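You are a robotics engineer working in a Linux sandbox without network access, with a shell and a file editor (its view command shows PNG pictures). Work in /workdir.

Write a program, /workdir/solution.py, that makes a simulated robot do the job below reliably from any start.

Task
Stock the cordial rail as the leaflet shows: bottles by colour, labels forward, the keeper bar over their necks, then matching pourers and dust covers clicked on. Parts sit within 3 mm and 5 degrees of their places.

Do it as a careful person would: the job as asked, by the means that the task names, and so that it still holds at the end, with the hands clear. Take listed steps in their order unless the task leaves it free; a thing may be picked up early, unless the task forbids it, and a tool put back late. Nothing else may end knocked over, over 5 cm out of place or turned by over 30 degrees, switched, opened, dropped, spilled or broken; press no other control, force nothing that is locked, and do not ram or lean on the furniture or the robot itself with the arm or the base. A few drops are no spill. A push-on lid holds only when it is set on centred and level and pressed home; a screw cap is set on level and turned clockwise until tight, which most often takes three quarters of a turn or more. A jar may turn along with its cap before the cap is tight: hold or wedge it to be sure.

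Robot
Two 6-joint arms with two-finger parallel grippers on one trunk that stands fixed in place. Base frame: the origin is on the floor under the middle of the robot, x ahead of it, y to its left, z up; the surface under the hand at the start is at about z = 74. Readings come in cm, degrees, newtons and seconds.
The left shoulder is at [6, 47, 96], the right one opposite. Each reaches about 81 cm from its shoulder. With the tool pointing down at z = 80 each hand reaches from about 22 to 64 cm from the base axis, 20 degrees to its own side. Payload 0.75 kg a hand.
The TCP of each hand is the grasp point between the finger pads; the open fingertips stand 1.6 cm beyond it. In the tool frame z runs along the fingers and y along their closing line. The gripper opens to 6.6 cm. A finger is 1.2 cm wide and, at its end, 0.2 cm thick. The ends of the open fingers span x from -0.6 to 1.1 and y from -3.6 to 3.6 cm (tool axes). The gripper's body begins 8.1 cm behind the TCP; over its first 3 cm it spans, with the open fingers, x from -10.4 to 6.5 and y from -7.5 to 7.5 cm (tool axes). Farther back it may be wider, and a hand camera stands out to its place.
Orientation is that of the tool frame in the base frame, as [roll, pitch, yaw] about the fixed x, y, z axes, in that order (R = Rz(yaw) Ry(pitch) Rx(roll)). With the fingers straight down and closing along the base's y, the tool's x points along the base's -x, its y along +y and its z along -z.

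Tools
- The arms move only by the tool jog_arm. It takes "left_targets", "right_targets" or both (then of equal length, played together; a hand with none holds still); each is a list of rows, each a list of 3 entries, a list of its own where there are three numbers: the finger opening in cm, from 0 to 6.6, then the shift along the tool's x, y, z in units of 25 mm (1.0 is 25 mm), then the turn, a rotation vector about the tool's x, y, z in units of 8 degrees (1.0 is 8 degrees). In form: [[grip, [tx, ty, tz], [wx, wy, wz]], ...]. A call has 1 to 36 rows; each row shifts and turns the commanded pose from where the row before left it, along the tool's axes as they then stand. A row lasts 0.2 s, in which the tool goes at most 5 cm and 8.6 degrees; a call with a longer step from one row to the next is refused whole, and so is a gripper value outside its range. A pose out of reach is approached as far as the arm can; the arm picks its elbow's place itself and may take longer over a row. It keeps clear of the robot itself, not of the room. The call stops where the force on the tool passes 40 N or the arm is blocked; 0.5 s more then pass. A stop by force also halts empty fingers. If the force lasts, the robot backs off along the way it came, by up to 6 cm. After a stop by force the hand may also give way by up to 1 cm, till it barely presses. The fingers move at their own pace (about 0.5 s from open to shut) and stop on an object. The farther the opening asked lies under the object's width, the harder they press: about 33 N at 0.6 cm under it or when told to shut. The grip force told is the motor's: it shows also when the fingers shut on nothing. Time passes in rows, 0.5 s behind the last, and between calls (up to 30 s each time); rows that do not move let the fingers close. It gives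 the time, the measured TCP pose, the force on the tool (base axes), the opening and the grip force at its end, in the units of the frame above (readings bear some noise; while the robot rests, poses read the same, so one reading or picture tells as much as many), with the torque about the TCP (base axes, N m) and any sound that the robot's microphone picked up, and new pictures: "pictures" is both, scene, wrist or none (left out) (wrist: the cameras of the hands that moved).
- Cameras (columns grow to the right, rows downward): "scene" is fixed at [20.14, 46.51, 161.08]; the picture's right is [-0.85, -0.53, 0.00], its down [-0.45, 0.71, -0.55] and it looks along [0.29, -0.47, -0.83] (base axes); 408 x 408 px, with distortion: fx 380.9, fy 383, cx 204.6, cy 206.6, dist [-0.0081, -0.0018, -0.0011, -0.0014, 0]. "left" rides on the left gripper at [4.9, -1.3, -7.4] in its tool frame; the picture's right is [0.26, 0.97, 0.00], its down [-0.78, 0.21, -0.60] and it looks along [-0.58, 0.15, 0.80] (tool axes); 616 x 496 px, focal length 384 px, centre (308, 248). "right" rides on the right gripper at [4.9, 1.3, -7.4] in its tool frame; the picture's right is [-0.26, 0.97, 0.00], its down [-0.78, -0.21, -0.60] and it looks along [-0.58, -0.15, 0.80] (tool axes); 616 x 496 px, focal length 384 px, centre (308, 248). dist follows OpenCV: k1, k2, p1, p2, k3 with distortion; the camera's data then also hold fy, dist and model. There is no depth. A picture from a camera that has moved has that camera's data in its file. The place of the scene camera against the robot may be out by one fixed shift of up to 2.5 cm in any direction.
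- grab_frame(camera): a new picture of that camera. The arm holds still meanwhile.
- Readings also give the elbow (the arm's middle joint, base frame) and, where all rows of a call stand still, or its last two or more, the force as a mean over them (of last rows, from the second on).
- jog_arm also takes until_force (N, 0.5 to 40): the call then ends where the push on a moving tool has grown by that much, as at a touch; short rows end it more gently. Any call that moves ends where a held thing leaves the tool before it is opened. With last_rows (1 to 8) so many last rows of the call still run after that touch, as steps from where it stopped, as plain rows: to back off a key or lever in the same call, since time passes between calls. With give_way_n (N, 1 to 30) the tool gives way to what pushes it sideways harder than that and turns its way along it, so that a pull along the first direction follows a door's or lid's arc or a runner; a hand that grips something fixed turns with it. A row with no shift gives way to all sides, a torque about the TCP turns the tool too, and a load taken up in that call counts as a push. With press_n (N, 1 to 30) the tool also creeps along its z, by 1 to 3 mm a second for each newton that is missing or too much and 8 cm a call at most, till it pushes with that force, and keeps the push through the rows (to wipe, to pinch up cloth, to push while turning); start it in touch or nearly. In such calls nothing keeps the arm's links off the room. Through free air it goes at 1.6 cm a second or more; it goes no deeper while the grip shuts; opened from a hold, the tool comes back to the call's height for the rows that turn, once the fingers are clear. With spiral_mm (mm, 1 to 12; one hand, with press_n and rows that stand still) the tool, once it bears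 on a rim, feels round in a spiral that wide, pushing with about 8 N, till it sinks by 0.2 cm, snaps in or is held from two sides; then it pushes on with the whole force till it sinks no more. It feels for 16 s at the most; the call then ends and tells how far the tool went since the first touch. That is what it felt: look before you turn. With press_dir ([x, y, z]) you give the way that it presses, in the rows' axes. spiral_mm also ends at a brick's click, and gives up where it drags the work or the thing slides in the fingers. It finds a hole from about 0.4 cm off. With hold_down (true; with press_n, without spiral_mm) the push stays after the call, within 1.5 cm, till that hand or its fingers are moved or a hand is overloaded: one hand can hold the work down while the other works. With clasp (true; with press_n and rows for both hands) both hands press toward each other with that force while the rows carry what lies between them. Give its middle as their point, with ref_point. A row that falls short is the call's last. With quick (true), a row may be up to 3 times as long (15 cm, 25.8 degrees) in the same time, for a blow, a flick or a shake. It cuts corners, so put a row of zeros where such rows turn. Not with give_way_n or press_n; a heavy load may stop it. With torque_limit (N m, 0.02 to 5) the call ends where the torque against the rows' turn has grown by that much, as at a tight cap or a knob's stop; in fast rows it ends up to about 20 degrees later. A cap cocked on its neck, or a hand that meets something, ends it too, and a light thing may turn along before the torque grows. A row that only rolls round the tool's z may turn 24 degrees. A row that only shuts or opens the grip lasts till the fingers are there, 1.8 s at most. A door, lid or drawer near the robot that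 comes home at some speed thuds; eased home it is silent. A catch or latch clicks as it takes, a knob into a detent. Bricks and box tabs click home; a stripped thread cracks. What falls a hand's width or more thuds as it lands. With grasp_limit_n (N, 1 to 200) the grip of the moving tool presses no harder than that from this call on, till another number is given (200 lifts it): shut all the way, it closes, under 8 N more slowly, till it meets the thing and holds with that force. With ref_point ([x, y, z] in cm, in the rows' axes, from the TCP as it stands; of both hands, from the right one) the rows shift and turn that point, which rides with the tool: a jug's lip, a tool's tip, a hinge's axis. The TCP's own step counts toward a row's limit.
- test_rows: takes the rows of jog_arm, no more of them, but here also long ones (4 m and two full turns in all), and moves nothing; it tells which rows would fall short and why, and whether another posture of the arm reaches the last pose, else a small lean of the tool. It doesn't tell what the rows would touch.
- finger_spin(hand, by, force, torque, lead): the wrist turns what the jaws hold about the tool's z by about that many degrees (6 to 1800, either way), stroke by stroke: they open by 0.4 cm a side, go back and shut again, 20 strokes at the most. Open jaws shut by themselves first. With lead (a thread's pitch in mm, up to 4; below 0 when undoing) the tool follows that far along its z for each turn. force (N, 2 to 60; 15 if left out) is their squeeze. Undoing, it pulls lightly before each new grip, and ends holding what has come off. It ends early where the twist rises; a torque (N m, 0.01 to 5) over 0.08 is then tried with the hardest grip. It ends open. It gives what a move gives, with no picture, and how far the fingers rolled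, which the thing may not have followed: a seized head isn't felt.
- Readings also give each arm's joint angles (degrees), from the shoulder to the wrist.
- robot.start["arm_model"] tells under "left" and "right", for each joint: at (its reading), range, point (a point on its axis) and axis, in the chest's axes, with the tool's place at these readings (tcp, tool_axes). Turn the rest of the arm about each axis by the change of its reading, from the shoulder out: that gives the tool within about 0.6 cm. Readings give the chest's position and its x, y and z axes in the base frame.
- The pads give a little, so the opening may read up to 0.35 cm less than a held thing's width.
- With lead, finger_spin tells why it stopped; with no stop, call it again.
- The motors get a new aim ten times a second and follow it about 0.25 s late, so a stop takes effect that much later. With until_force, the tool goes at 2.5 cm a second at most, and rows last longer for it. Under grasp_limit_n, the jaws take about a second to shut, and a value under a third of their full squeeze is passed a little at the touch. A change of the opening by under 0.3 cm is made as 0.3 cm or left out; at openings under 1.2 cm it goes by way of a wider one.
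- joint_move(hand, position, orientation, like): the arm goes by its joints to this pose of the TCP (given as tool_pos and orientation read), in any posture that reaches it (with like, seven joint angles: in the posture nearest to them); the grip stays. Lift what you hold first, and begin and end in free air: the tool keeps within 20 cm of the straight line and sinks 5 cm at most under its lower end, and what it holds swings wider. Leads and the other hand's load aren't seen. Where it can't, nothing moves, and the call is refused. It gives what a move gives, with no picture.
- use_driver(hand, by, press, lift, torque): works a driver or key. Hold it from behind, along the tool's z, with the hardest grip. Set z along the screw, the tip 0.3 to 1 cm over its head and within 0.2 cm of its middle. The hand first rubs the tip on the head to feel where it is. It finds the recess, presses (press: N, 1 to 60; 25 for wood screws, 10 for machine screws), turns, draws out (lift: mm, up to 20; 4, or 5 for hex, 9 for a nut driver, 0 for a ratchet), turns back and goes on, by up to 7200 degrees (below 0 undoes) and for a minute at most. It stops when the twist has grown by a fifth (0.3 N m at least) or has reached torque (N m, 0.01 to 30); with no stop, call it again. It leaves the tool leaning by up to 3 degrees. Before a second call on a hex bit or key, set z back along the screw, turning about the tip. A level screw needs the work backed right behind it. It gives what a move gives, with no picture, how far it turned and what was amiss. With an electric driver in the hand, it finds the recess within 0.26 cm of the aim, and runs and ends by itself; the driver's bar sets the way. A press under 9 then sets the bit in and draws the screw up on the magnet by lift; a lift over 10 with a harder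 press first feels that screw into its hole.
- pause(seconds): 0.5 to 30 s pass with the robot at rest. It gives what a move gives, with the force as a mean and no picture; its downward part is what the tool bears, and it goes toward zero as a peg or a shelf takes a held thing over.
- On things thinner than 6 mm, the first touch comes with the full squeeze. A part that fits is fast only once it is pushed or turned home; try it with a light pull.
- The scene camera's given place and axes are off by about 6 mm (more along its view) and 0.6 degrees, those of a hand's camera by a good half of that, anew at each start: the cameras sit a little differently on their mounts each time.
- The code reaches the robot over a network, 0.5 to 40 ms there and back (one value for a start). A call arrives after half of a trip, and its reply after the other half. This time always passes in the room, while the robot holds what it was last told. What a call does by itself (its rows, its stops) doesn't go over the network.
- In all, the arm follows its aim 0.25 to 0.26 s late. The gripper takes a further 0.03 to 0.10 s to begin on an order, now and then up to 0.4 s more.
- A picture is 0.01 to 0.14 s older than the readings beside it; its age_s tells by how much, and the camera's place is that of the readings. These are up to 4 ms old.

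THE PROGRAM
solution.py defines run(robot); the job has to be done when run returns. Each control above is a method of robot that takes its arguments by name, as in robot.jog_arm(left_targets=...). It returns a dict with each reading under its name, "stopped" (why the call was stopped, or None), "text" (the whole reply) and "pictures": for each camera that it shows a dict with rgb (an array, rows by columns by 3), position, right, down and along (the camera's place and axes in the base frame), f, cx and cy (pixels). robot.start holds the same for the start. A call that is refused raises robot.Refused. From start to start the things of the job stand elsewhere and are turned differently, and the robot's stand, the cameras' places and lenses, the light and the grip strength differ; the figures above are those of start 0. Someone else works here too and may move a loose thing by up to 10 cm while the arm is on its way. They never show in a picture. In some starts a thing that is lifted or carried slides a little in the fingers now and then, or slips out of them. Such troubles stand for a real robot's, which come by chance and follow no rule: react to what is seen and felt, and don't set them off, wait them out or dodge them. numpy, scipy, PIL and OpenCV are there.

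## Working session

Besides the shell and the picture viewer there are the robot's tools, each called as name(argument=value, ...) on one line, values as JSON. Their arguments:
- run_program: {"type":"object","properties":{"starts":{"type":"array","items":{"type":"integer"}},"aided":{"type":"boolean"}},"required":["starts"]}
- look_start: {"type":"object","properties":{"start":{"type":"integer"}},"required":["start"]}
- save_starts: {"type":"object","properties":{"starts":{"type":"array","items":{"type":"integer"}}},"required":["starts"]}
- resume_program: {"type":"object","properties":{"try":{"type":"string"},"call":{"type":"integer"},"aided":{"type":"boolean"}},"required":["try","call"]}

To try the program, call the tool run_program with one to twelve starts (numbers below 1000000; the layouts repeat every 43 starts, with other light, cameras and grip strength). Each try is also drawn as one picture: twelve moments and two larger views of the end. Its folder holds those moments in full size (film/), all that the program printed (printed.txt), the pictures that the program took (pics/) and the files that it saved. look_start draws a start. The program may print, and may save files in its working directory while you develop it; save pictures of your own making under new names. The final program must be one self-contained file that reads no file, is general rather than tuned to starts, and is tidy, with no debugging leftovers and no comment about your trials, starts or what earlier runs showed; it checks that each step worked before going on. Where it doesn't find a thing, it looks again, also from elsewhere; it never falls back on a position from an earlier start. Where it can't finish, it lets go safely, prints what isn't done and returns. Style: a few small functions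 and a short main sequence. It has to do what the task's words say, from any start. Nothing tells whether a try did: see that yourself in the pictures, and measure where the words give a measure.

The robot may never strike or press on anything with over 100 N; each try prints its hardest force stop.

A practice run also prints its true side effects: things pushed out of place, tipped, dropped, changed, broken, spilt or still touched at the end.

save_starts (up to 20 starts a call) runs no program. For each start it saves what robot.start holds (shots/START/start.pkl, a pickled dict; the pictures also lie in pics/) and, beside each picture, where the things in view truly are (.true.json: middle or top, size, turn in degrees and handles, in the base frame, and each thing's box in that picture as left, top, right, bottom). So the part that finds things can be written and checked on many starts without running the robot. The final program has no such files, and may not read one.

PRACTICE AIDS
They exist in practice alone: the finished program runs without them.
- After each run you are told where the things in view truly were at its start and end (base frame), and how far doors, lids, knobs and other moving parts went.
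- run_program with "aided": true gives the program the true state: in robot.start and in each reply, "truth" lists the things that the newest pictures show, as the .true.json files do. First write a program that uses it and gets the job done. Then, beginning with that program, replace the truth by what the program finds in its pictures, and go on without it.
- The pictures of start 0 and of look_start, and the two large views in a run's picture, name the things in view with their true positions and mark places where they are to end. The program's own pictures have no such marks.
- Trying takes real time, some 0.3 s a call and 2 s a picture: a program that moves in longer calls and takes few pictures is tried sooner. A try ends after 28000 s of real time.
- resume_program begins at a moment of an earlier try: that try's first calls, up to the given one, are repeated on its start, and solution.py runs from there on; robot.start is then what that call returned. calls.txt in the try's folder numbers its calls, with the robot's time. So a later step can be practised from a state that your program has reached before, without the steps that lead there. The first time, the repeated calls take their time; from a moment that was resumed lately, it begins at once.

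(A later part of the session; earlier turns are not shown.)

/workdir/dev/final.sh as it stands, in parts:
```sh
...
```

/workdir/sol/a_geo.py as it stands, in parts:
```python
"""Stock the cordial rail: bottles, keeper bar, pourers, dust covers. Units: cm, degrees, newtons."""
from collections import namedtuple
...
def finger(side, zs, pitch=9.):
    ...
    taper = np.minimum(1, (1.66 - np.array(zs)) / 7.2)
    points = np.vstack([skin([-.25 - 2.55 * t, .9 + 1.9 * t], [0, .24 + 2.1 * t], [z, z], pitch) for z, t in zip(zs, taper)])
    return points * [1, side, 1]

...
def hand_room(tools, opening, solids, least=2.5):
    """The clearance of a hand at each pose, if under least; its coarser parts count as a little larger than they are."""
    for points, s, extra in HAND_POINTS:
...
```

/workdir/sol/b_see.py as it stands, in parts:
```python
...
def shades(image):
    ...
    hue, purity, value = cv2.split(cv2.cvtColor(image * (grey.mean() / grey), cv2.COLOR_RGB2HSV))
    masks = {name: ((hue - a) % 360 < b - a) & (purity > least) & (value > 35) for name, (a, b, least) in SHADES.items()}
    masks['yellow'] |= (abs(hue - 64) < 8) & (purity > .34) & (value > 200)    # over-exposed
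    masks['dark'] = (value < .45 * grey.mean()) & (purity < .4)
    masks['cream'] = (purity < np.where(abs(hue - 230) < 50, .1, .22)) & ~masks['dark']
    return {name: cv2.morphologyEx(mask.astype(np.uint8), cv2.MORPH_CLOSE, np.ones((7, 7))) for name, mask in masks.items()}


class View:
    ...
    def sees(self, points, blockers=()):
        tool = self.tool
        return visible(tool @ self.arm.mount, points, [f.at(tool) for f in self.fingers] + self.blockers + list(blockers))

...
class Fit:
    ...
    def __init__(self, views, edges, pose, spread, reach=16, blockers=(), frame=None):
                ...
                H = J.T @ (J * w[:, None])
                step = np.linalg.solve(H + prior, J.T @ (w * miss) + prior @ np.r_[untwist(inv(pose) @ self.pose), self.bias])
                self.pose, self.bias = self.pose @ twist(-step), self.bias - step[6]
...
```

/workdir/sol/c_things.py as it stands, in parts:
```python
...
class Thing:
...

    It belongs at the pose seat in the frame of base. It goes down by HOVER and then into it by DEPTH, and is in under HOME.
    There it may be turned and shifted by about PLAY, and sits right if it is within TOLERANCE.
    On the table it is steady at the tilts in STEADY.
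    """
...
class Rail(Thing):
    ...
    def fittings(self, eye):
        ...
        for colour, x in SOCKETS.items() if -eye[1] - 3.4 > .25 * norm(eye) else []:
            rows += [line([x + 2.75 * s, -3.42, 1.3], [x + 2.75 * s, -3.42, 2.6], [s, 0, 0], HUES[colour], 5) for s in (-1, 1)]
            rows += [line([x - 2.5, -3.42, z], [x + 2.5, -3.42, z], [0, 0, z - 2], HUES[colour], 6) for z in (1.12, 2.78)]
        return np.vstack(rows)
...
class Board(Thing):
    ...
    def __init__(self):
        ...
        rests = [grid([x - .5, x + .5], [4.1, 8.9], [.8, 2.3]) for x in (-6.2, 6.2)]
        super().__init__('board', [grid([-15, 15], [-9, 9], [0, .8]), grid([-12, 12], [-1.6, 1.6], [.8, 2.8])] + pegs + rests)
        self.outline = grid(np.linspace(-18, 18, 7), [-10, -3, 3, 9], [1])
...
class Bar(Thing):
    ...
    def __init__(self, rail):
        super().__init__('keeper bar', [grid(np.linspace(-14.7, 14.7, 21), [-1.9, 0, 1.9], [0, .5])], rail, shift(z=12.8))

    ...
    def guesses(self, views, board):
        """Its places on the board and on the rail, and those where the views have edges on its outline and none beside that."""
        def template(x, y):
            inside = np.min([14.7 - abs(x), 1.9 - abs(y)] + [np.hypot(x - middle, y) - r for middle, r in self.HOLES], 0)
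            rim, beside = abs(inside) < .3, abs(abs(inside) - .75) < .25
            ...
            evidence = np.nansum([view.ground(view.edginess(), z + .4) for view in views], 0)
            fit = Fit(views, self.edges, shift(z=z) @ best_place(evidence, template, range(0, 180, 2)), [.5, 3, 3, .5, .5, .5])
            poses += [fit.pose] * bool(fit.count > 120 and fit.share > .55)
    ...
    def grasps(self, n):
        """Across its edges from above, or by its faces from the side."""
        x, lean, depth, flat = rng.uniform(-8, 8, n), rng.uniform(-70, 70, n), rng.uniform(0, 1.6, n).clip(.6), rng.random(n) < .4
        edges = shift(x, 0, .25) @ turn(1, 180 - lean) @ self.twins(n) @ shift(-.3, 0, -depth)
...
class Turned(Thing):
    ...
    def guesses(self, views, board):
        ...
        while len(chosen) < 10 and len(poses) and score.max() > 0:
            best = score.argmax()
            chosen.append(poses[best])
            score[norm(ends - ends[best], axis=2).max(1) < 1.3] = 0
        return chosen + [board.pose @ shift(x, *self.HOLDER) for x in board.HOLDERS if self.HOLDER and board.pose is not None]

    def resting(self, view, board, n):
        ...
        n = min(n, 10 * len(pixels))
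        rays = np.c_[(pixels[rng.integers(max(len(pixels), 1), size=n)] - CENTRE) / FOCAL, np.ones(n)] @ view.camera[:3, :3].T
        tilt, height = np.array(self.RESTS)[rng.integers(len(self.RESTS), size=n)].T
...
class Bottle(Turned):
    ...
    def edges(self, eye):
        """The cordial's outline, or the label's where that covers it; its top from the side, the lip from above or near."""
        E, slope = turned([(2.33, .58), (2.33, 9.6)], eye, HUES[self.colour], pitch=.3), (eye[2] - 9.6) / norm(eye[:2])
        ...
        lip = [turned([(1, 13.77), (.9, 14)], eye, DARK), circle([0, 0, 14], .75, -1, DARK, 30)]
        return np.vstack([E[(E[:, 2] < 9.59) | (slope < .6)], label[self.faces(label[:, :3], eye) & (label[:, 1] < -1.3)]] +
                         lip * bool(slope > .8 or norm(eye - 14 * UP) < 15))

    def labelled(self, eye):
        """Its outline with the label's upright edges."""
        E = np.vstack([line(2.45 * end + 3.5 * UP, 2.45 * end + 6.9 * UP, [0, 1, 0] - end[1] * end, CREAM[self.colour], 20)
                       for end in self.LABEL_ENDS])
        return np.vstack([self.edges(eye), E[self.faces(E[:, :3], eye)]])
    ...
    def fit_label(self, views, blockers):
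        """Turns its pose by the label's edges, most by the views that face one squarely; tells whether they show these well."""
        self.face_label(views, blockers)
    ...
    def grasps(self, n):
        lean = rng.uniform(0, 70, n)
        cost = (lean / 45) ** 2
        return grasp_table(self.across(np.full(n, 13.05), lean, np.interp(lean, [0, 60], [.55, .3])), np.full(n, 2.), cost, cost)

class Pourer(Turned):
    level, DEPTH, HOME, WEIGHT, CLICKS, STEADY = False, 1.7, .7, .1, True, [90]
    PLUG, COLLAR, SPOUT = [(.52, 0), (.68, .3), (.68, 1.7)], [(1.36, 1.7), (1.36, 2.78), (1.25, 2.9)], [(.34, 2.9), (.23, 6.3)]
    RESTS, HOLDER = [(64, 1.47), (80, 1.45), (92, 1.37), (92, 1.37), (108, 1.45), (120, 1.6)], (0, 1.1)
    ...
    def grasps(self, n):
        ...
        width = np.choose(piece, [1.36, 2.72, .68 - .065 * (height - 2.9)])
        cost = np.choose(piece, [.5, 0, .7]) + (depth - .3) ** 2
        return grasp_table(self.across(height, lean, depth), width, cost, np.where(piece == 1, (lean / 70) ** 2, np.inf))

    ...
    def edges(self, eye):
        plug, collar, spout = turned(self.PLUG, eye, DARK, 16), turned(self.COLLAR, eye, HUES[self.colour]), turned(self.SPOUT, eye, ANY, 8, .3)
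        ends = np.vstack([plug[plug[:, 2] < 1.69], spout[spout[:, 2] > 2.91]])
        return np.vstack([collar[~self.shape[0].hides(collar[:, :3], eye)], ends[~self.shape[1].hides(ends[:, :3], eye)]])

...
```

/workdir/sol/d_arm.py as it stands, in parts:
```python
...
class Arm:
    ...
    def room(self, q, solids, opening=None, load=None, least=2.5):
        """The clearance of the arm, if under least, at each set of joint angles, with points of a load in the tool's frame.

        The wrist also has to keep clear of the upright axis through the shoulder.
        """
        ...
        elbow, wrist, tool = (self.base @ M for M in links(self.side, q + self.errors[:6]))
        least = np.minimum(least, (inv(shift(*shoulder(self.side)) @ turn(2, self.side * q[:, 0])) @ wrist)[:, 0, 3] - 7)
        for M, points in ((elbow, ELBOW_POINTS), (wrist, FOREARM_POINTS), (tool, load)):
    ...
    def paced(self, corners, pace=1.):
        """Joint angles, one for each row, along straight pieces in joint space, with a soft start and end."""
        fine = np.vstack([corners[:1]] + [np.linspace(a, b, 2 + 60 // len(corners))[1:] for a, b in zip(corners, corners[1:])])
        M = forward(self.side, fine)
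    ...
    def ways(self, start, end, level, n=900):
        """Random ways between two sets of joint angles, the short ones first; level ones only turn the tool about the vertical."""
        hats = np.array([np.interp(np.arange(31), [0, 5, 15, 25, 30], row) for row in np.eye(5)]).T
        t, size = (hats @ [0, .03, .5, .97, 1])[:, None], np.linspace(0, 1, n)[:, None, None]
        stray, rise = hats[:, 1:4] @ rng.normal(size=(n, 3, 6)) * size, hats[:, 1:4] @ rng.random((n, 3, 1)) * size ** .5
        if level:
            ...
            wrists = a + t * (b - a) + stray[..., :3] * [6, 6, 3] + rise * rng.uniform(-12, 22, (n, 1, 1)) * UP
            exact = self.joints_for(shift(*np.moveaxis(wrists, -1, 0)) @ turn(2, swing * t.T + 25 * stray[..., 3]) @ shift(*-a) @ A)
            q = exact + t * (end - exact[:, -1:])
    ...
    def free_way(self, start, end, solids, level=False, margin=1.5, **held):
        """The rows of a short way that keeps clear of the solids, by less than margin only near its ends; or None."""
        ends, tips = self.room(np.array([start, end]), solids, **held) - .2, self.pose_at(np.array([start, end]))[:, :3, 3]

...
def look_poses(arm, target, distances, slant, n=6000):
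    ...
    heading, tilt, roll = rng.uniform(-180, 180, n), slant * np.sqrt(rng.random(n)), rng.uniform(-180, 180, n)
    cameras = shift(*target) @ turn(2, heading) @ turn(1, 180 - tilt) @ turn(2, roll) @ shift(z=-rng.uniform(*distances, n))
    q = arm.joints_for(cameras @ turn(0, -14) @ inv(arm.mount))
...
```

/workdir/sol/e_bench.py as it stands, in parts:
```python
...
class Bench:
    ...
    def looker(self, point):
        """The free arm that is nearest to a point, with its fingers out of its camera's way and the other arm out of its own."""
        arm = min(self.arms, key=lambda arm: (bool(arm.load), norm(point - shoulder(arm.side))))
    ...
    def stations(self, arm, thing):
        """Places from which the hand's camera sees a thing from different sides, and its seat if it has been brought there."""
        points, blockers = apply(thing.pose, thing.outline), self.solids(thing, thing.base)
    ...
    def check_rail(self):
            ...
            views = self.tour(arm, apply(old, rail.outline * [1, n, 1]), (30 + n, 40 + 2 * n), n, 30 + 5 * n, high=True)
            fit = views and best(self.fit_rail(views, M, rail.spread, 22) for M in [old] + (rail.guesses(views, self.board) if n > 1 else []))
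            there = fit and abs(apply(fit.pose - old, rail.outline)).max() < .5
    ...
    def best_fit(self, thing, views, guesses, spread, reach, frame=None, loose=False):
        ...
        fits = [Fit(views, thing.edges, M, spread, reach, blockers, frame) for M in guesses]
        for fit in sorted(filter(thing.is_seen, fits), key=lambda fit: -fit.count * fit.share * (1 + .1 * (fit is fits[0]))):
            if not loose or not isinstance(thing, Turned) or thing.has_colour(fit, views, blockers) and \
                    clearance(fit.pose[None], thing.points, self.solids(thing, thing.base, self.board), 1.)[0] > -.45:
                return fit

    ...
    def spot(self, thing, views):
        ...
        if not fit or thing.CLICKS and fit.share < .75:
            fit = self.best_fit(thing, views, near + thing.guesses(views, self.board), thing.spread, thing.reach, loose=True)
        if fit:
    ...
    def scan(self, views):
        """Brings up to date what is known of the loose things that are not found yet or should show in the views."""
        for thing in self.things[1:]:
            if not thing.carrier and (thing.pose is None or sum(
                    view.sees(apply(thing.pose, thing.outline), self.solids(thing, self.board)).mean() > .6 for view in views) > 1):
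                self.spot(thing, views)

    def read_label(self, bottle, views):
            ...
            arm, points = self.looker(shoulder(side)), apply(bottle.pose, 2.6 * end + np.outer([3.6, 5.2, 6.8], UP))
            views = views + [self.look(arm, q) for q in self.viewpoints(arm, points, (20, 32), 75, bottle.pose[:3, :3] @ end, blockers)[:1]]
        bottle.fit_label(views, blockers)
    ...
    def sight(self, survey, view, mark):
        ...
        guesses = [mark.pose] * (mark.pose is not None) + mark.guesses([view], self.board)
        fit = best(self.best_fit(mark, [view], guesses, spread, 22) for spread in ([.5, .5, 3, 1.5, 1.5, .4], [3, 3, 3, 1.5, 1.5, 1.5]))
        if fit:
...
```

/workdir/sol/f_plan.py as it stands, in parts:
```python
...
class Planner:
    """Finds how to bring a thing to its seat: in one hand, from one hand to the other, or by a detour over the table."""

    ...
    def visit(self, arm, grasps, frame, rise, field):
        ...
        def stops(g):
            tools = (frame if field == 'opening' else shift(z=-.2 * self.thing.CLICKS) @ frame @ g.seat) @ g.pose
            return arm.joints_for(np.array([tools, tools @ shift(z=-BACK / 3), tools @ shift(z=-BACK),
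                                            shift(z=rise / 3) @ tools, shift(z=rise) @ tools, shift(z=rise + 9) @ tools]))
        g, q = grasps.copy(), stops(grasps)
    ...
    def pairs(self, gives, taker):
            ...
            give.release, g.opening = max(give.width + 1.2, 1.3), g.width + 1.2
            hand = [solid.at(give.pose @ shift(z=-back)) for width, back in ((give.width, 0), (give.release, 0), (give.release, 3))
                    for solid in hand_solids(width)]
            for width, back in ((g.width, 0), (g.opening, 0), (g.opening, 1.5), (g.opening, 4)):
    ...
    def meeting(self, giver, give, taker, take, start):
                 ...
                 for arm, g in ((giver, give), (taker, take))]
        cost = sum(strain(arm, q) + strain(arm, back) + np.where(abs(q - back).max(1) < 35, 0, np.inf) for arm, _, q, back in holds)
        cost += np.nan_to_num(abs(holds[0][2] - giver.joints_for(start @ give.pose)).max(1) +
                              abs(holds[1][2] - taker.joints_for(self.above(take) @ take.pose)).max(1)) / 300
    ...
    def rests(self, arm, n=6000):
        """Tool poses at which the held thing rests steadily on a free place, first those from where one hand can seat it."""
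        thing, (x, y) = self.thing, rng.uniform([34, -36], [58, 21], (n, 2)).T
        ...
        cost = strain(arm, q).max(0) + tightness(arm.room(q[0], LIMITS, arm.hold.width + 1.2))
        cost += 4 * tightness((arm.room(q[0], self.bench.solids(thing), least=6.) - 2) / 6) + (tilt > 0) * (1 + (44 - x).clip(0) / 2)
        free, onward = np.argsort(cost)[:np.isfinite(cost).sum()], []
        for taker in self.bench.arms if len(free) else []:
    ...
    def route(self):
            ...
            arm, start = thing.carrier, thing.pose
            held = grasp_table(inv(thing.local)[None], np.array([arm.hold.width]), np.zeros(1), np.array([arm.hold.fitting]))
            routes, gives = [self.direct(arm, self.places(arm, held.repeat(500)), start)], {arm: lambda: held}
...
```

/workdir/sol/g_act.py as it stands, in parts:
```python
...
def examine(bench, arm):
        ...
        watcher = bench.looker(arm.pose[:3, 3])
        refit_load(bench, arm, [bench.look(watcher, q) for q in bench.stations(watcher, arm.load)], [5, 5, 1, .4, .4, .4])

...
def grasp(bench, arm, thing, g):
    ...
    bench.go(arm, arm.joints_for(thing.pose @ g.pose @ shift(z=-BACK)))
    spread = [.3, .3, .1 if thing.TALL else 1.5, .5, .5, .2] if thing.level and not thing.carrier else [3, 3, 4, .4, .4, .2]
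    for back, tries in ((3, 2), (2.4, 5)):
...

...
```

```bash
cd /workdir; rm -rf sol_bak6; cp -r sol sol_bak6; cat > /tmp/e10.py <<'E'
exec(open('/workdir/dev/sub.py').read())
A,B,C,D,E_,F,G='a_geo.py b_see.py c_things.py d_arm.py e_bench.py f_plan.py g_act.py'.split()
sub(A,'''"""Stock the cordial rail: bottles, keeper bar, pourers, dust covers. Units: cm, degrees, newtons."""''',
'''"""Stocks the cordial rail: bottles, keeper bar, pourers, dust covers. Units: cm, degrees, newtons.

The hands' cameras first sight the rail and the pourers' board, which gives the arms' errors. Each part is then found by
its outline, picked up, lined up over its seat under the other hand's camera, set in and checked. See run() at the end.
"""''')
sub(A,'''    points = np.vstack([skin([-.25 - 2.55 * t, .9 + 1.9 * t], [0, .24 + 2.1 * t], [z, z], pitch) for z, t in zip(zs, taper)])
    return points * [1, side, 1]''','''    cuts = [skin([-.25 - 2.55 * t, .9 + 1.9 * t], [0, .24 + 2.1 * t], [z, z], pitch) for z, t in zip(zs, taper)]
    return np.vstack(cuts) * [1, side, 1]''')
sub(A,'its coarser parts count as a little larger than they are.','its coarser parts count as a little larger.')
sub(B,'''    masks = {name: ((hue - a) % 360 < b - a) & (purity > least) & (value > 35) for name, (a, b, least) in SHADES.items()}''',
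'''    masks = {name: ((hue - a) % 360 < b - a) & (purity > least) & (value > 35)
             for name, (a, b, least) in SHADES.items()}''')
sub(B,'''    return {name: cv2.morphologyEx(mask.astype(np.uint8), cv2.MORPH_CLOSE, np.ones((7, 7))) for name, mask in masks.items()}''',
'''    return {name: cv2.morphologyEx(mask.astype(np.uint8), cv2.MORPH_CLOSE, np.ones((7, 7)))
            for name, mask in masks.items()}''')
sub(B,'''        return visible(tool @ self.arm.mount, points, [f.at(tool) for f in self.fingers] + self.blockers + list(blockers))''',
'''        fingers = [solid.at(tool) for solid in self.fingers]
        return visible(tool @ self.arm.mount, points, fingers + self.blockers + list(blockers))''')
sub(B,'''                step = np.linalg.solve(H + prior, J.T @ (w * miss) + prior @ np.r_[untwist(inv(pose) @ self.pose), self.bias])''',
'''                strayed = np.r_[untwist(inv(pose) @ self.pose), self.bias]
                step = np.linalg.solve(H + prior, J.T @ (w * miss) + prior @ strayed)''')
sub(C,'''    It belongs at the pose seat in the frame of base. It goes down by HOVER and then into it by DEPTH, and is in under HOME.
    There it may be turned and shifted by about PLAY, and sits right if it is within TOLERANCE.
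    On the table it is steady at the tilts in STEADY.''','''    It belongs at the pose seat in the frame of base. It goes down by HOVER and then into it by DEPTH, and is in once
    less than HOME is left. There it may be turned and shifted by about PLAY, and sits right if it is within TOLERANCE.
    On the table it is steady at the tilts in STEADY. SLANT is how far from above a camera may look at it in its seat.''')
sub(C,'''            rows += [line([x + 2.75 * s, -3.42, 1.3], [x + 2.75 * s, -3.42, 2.6], [s, 0, 0], HUES[colour], 5) for s in (-1, 1)]
            rows += [line([x - 2.5, -3.42, z], [x + 2.5, -3.42, z], [0, 0, z - 2], HUES[colour], 6) for z in (1.12, 2.78)]''',
'''            y, hue = -3.42, HUES[colour]
            rows += [line([x + 2.75 * s, y, 1.3], [x + 2.75 * s, y, 2.6], [s, 0, 0], hue, 5) for s in (-1, 1)]
            rows += [line([x - 2.5, y, z], [x + 2.5, y, z], [0, 0, z - 2], hue, 6) for z in (1.12, 2.78)]''')
sub(C,'''        super().__init__('board', [grid([-15, 15], [-9, 9], [0, .8]), grid([-12, 12], [-1.6, 1.6], [.8, 2.8])] + pegs + rests)''',
'''        plate, strip = grid([-15, 15], [-9, 9], [0, .8]), grid([-12, 12], [-1.6, 1.6], [.8, 2.8])
        super().__init__('board', [plate, strip] + pegs + rests)''')
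sub(C,'''        super().__init__('keeper bar', [grid(np.linspace(-14.7, 14.7, 21), [-1.9, 0, 1.9], [0, .5])], rail, shift(z=12.8))''',
'''        strip = grid(np.linspace(-14.7, 14.7, 21), [-1.9, 0, 1.9], [0, .5])
        super().__init__('keeper bar', [strip], rail, shift(z=12.8))''')
sub(C,'and those where the views have edges on its outline and none beside that.','and those where the views have edges just on its outline.')
sub(C,'''[np.hypot(x - middle, y) - r for middle, r in self.HOLES], 0)''','''[np.hypot(x - at, y) - r for at, r in self.HOLES], 0)''')
sub(C,'''            fit = Fit(views, self.edges, shift(z=z) @ best_place(evidence, template, range(0, 180, 2)), [.5, 3, 3, .5, .5, .5])''',
'''            place = shift(z=z) @ best_place(evidence, template, range(0, 180, 2))
            fit = Fit(views, self.edges, place, [.5, 3, 3, .5, .5, .5])''')
sub(C,'''        x, lean, depth, flat = rng.uniform(-8, 8, n), rng.uniform(-70, 70, n), rng.uniform(0, 1.6, n).clip(.6), rng.random(n) < .4''',
'''        x, lean, depth = rng.uniform(-8, 8, n), rng.uniform(-70, 70, n), rng.uniform(0, 1.6, n).clip(.6)
        flat = rng.random(n) < .4''')
sub(C,'''        return chosen + [board.pose @ shift(x, *self.HOLDER) for x in board.HOLDERS if self.HOLDER and board.pose is not None]''',
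'''        if self.HOLDER and board.pose is not None:
            chosen += [board.pose @ shift(x, *self.HOLDER) for x in board.HOLDERS]
        return chosen''')
sub(C,'''            best = score.argmax()
            chosen.append(poses[best])
            score[norm(ends - ends[best], axis=2).max(1) < 1.3] = 0''','''            top = score.argmax()
            chosen.append(poses[top])
            score[norm(ends - ends[top], axis=2).max(1) < 1.3] = 0''')
sub(C,'''        rays = np.c_[(pixels[rng.integers(max(len(pixels), 1), size=n)] - CENTRE) / FOCAL, np.ones(n)] @ view.camera[:3, :3].T''',
'''        pixels = pixels[rng.integers(max(len(pixels), 1), size=n)]
        rays = np.c_[(pixels - CENTRE) / FOCAL, np.ones(n)] @ view.camera[:3, :3].T''')
sub(C,"""The cordial's outline, or the label's where that covers it; its top from the side, the lip from above or near.""","""The outline of cordial and label; the cordial's top from the side, the lip from above or from near.""")
sub(C,'''        return np.vstack([E[(E[:, 2] < 9.59) | (slope < .6)], label[self.faces(label[:, :3], eye) & (label[:, 1] < -1.3)]] +
                         lip * bool(slope > .8 or norm(eye - 14 * UP) < 15))''','''        E, label = E[(E[:, 2] < 9.59) | (slope < .6)], label[self.faces(label[:, :3], eye) & (label[:, 1] < -1.3)]
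        return np.vstack([E, label] + lip * bool(slope > .8 or norm(eye - 14 * UP) < 15))''')
sub(C,'''        E = np.vstack([line(2.45 * end + 3.5 * UP, 2.45 * end + 6.9 * UP, [0, 1, 0] - end[1] * end, CREAM[self.colour], 20)
                       for end in self.LABEL_ENDS])''','''        E = np.vstack([line(2.45 * end + 3.5 * UP, 2.45 * end + 6.9 * UP, [0, 1, 0] - end[1] * end,
                            CREAM[self.colour], 20) for end in self.LABEL_ENDS])''')
sub(C,"""most by the views that face one squarely; tells whether they show these well.""","""most by views that face one; tells whether they show these well.""")
sub(C,'''        cost = (lean / 45) ** 2
        return grasp_table(self.across(np.full(n, 13.05), lean, np.interp(lean, [0, 60], [.55, .3])), np.full(n, 2.), cost, cost)''',
'''        depth, cost = np.interp(lean, [0, 60], [.55, .3]), (lean / 45) ** 2
        return grasp_table(self.across(np.full(n, 13.05), lean, depth), np.full(n, 2.), cost, cost)''')
sub(C,'''    PLUG, COLLAR, SPOUT = [(.52, 0), (.68, .3), (.68, 1.7)], [(1.36, 1.7), (1.36, 2.78), (1.25, 2.9)], [(.34, 2.9), (.23, 6.3)]''',
'''    PLUG = [(.52, 0), (.68, .3), (.68, 1.7)]
    COLLAR, SPOUT = [(1.36, 1.7), (1.36, 2.78), (1.25, 2.9)], [(.34, 2.9), (.23, 6.3)]''')
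sub(C,'''        cost = np.choose(piece, [.5, 0, .7]) + (depth - .3) ** 2
        return grasp_table(self.across(height, lean, depth), width, cost, np.where(piece == 1, (lean / 70) ** 2, np.inf))''',
'''        cost, fitting = np.choose(piece, [.5, 0, .7]) + (depth - .3) ** 2, np.where(piece == 1, (lean / 70) ** 2, np.inf)
        return grasp_table(self.across(height, lean, depth), width, cost, fitting)'''.replace("cost, fitting = np.choose(piece, [.5, 0, .7]) + (depth - .3) ** 2, np.where","cost = np.choose(piece, [.5, 0, .7]) + (depth - .3) ** 2\n        fitting = np.where"))
sub(C,'''        plug, collar, spout = turned(self.PLUG, eye, DARK, 16), turned(self.COLLAR, eye, HUES[self.colour]), turned(self.SPOUT, eye, ANY, 8, .3)
''','''        plug, spout = turned(self.PLUG, eye, DARK, 16), turned(self.SPOUT, eye, ANY, 8, .3)
        collar = turned(self.COLLAR, eye, HUES[self.colour])
''')
sub(C,'''        return np.vstack([collar[~self.shape[0].hides(collar[:, :3], eye)], ends[~self.shape[1].hides(ends[:, :3], eye)]])''',
'''        return np.vstack([E[~solid.hides(E[:, :3], eye)] for E, solid in zip((collar, ends), self.shape)])''')
sub(D,'''"""The clearance of the arm, if under least, at each set of joint angles, with points of a load in the tool's frame.

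        The wrist''','''"""The clearance of the arm, if under least, at each set of joint angles; load is points in the tool's frame.

        The wrist''')
sub(D,'''        least = np.minimum(least, (inv(shift(*shoulder(self.side)) @ turn(2, self.side * q[:, 0])) @ wrist)[:, 0, 3] - 7)''',
'''        upright = shift(*shoulder(self.side)) @ turn(2, self.side * q[:, 0])
        least = np.minimum(least, (inv(upright) @ wrist)[:, 0, 3] - 7)''')
sub(D,'''        fine = np.vstack([corners[:1]] + [np.linspace(a, b, 2 + 60 // len(corners))[1:] for a, b in zip(corners, corners[1:])])''',
'''        pieces = [np.linspace(a, b, 2 + 60 // len(corners))[1:] for a, b in zip(corners, corners[1:])]
        fine = np.vstack([corners[:1]] + pieces)''')
sub(D,'Random ways between two sets of joint angles, the short ones first; level ones only turn the tool about the vertical.','Random ways between two sets of joint angles, the short ones first; level ones do not tilt the tool.')
sub(D,'''        stray, rise = hats[:, 1:4] @ rng.normal(size=(n, 3, 6)) * size, hats[:, 1:4] @ rng.random((n, 3, 1)) * size ** .5''',
'''        stray = hats[:, 1:4] @ rng.normal(size=(n, 3, 6)) * size
        rise = hats[:, 1:4] @ rng.random((n, 3, 1)) * size ** .5''')
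sub(D,'''            exact = self.joints_for(shift(*np.moveaxis(wrists, -1, 0)) @ turn(2, swing * t.T + 25 * stray[..., 3]) @ shift(*-a) @ A)''',
'''            turns = turn(2, swing * t.T + 25 * stray[..., 3])
            exact = self.joints_for(shift(*np.moveaxis(wrists, -1, 0)) @ turns @ shift(*-a) @ A)''')
sub(D,'''        ends, tips = self.room(np.array([start, end]), solids, **held) - .2, self.pose_at(np.array([start, end]))[:, :3, 3]''',
'''        both = np.array([start, end])
        ends, tips = self.room(both, solids, **held) - .2, self.pose_at(both)[:, :3, 3]''')
sub(D,'''    cameras = shift(*target) @ turn(2, heading) @ turn(1, 180 - tilt) @ turn(2, roll) @ shift(z=-rng.uniform(*distances, n))''',
'''    cameras = tool_pose(target, heading, tilt, roll) @ shift(z=-rng.uniform(*distances, n))''')
sub(E_,"The free arm that is nearest to a point, with its fingers out of its camera's way and the other arm out of its own.","The free arm that is nearest to a point, with its fingers opened and the other arm out of its way.")
sub(E_,"Places from which the hand's camera sees a thing from different sides, and its seat if it has been brought there.","Two places from which the hand's camera sees a thing, and its seat if it has been brought there.")
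sub(E_,'''            fit = views and best(self.fit_rail(views, M, rail.spread, 22) for M in [old] + (rail.guesses(views, self.board) if n > 1 else []))''',
'''            guesses = [old] + (rail.guesses(views, self.board) if views and n > 1 else [])
            fit = views and best(self.fit_rail(views, M, rail.spread, 22) for M in guesses)''')
sub(E_,'''        for fit in sorted(filter(thing.is_seen, fits), key=lambda fit: -fit.count * fit.share * (1 + .1 * (fit is fits[0]))):
            if not loose or not isinstance(thing, Turned) or thing.has_colour(fit, views, blockers) and \\
                    clearance(fit.pose[None], thing.points, self.solids(thing, thing.base, self.board), 1.)[0] > -.45:
                return fit''','''        fits = sorted(fits, key=lambda fit: -fit.count * fit.share * (1 + .1 * (fit is fits[0])))
        for fit in filter(thing.is_seen, fits):
            if not (loose and isinstance(thing, Turned)):
                return fit
            room = clearance(fit.pose[None], thing.points, self.solids(thing, thing.base, self.board), 1.)[0]
            if room > -.45 and thing.has_colour(fit, views, blockers):
                return fit''')
sub(E_,'''            fit = self.best_fit(thing, views, near + thing.guesses(views, self.board), thing.spread, thing.reach, loose=True)''',
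'''            guesses = near + thing.guesses(views, self.board)
            fit = self.best_fit(thing, views, guesses, thing.spread, thing.reach, loose=True)''')
sub(E_,'''        for thing in self.things[1:]:
            if not thing.carrier and (thing.pose is None or sum(
                    view.sees(apply(thing.pose, thing.outline), self.solids(thing, self.board)).mean() > .6 for view in views) > 1):
''','''        def in_sight(thing):
            points, blockers = apply(thing.pose, thing.outline), self.solids(thing, self.board)
            return sum(view.sees(points, blockers).mean() > .6 for view in views) > 1
        for thing in self.things[1:]:
            if not thing.carrier and (thing.pose is None or in_sight(thing)):
''')
sub(E_,'''            views = views + [self.look(arm, q) for q in self.viewpoints(arm, points, (20, 32), 75, bottle.pose[:3, :3] @ end, blockers)[:1]]''',
'''            places = self.viewpoints(arm, points, (20, 32), 75, bottle.pose[:3, :3] @ end, blockers)
            views = views + [self.look(arm, q) for q in places[:1]]''')
sub(E_,'''        fit = best(self.best_fit(mark, [view], guesses, spread, 22) for spread in ([.5, .5, 3, 1.5, 1.5, .4], [3, 3, 3, 1.5, 1.5, 1.5]))''',
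'''        spreads = [.5, .5, 3, 1.5, 1.5, .4], [3, 3, 3, 1.5, 1.5, 1.5]
        fit = best(self.best_fit(mark, [view], guesses, spread, 22) for spread in spreads)''')
sub(F,'in one hand, from one hand to the other, or by a detour over the table.','in one hand, from hand to hand, or by a detour over the table.')
sub(F,'''            return arm.joints_for(np.array([tools, tools @ shift(z=-BACK / 3), tools @ shift(z=-BACK),
                                            shift(z=rise / 3) @ tools, shift(z=rise) @ tools, shift(z=rise + 9) @ tools]))''',
'''            return arm.joints_for(np.array([tools @ shift(z=-back) for back in (0, BACK / 3, BACK)] +
                                           [shift(z=up) @ tools for up in (rise / 3, rise, rise + 9)]))''')
sub(F,'''            hand = [solid.at(give.pose @ shift(z=-back)) for width, back in ((give.width, 0), (give.release, 0), (give.release, 3))
                    for solid in hand_solids(width)]''','''            stages = (give.width, 0), (give.release, 0), (give.release, 3)
            hand = [solid.at(give.pose @ shift(z=-back)) for width, back in stages for solid in hand_solids(width)]''')
sub(F,'''        cost = sum(strain(arm, q) + strain(arm, back) + np.where(abs(q - back).max(1) < 35, 0, np.inf) for arm, _, q, back in holds)''',
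'''        cost = sum(strain(arm, q) + strain(arm, back) + np.where(abs(q - back).max(1) < 35, 0, np.inf)
                   for arm, _, q, back in holds)''')
sub(F,'''            if (wrists[0][1] - wrists[1][1]) * giver.side < -14 \\
                    and all(arm.room(np.array([q[i], back[i]]), self.solids, 3.).min() > 2 for arm, _, q, back in holds) \\
                    and self.carries(giver, give, start, poses[i]) and self.carries(taker, take, poses[i], self.above(take)):
''','''            rooms = (arm.room(np.array([q[i], back[i]]), self.solids, 3.).min() for arm, _, q, back in holds)
            if ((wrists[0][1] - wrists[1][1]) * giver.side < -14 and min(rooms) > 2
                    and self.carries(giver, give, start, poses[i])
                    and self.carries(taker, take, poses[i], self.above(take))):
''')
sub(F,'rests steadily on a free place, first those from where one hand can seat it.','rests on a free place, first those from where a hand can seat it.')
sub(F,'''        cost += 4 * tightness((arm.room(q[0], self.bench.solids(thing), least=6.) - 2) / 6) + (tilt > 0) * (1 + (44 - x).clip(0) / 2)''',
'''        cost += 4 * tightness((arm.room(q[0], self.bench.solids(thing), least=6.) - 2) / 6)
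        cost += (tilt > 0) * (1 + (44 - x).clip(0) / 2)''')
sub(F,'''            held = grasp_table(inv(thing.local)[None], np.array([arm.hold.width]), np.zeros(1), np.array([arm.hold.fitting]))''',
'''            held = grasp_table(inv(thing.local)[None], [arm.hold.width], np.zeros(1), [arm.hold.fitting])''')
sub(G,'''        refit_load(bench, arm, [bench.look(watcher, q) for q in bench.stations(watcher, arm.load)], [5, 5, 1, .4, .4, .4])''',
'''        views = [bench.look(watcher, q) for q in bench.stations(watcher, arm.load)]
        refit_load(bench, arm, views, [5, 5, 1, .4, .4, .4])''')
sub(G,'''    spread = [.3, .3, .1 if thing.TALL else 1.5, .5, .5, .2] if thing.level and not thing.carrier else [3, 3, 4, .4, .4, .2]''',
'''    standing = thing.level and not thing.carrier
    spread = [.3, .3, .1 if thing.TALL else 1.5, .5, .5, .2] if standing else [3, 3, 4, .4, .4, .2]''')
sub(G,'''        bottles = sorted(bench.bottles, key=lambda bottle: -norm(apply(bench.rail.pose, bottle.seat[None, :3, 3]) - shoulder(-1)))
        for group in (bottles, ''','''        for group in (farthest_first(bench), ''')
sub(G,'''def run(robot):''','''def farthest_first(bench):
    """The bottles in such an order that the left arm does not have to reach over those that it has seated."""
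    return sorted(bench.bottles, key=lambda bottle: -norm((bench.rail.pose @ bottle.seat)[:3, 3] - shoulder(-1)))


def run(robot):''')
E
python3 /tmp/e10.py; awk 'length>120{print FILENAME":"FNR": "$0}' sol/*.py | cut -c5-; python3 /tmp/t8.py | head -3; cat > /tmp/t9.py <<'E'
exec(open('/workdir/dev/st.py').read())
for run,call,name in(('042_start39',482,'keeper bar'),('042_start39',531,'keeper bar'),('042_start37',700,'red pourer'),('042_start37',1100,'yellow dust cover')):
    b=state(run,call);t=b.N[name];t0=time.time();P=Planner(b,t);r=P.route();print(name,round(r.cost,1),r.arm.name,r.take is not None,r.detour,round(time.time()-t0,1))
    if t.carrier in b.arms: print(len(P.rests(t.carrier)))
print([x.name for x in farthest_first(b)],len(look_poses(b.left,np.array([50,10,80.]),(20,30),40)))
E
python3 /tmp/t9.py; bash dev/final.sh; python3 -m pyflakes solution.py 2>&1 | head; tail -42 solution.py
```

```text
29 [-0.07 -0.76 -0.    0.13  0.03  0.02]
31 [ 0.1  -0.42 -0.22  0.17  0.05  0.02]
33 [ 0.07 -0.45 -0.08  0.2   0.09  0.11]
keeper bar 5.3 right True False 1.9
keeper bar 3.6 right True False 1.4
0
red pourer 5.4 right True False 2.4
yellow dust cover 10.9 right False True 2.1
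['blue bottle', 'yellow bottle', 'red bottle', 'green bottle'] 2456
python3.13: No module named pyflakes
        aim(bench, arm)
        insert(arm)
        fasten(arm) if thing.CLICKS else release(arm)
    if not thing.CLICKS:
        check_seat(bench, thing)


def free_hands(bench):
    for arm in bench.arms:
        if arm.load:
            put_down(bench, arm)
    for arm in bench.arms:
        bench.park(arm)


def stock(bench, things):
    """Seats the things, coming back to those that give trouble; gives those that do not sit."""
    waiting = list(things)
    for thing in things * 3:
        if thing in waiting and attempt(bench, seat, thing, tries=3):
            waiting.remove(thing)
        elif thing in waiting and not attempt(bench, free_hands, tries=3):
            break
    return waiting


def farthest_first(bench):
    """The bottles in such an order that the left arm does not have to reach over those that it has seated."""
    return sorted(bench.bottles, key=lambda bottle: -norm((bench.rail.pose @ bottle.seat)[:3, 3] - shoulder(-1)))


def run(robot):
    bench = Bench(robot)
    undone = bench.things[2:]
    if attempt(bench, Bench.explore, tries=6):
        for group in (farthest_first(bench), [bench.bar], bench.pourers, bench.covers):
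            waiting = stock(bench, group)
            undone = [thing for thing in undone if thing not in group or thing in waiting]
            if waiting:
                break
    attempt(bench, free_hands, tries=3)
    print('Not in place: ' + ', '.join(thing.name for thing in undone) if undone else 'The rail is stocked.')
```

```bash
cd /workdir && wc -l solution.py sol/*.py && bash dev/final.sh && python3 -c "import ast;ast.parse(open('solution.py').read())" && ls
```

```text
  1870 solution.py
   220 sol/a_geo.py
   210 sol/b_see.py
   387 sol/c_things.py
   323 sol/d_arm.py
   271 sol/e_bench.py
   180 sol/f_plan.py
   279 sol/g_act.py
  3740 total
__pycache__
dev
pics
runs
shots
sol
sol_bak1
sol_bak2
sol_bak3
sol_bak4
sol_bak5
sol_bak6
solution.py
start0
tmp
```

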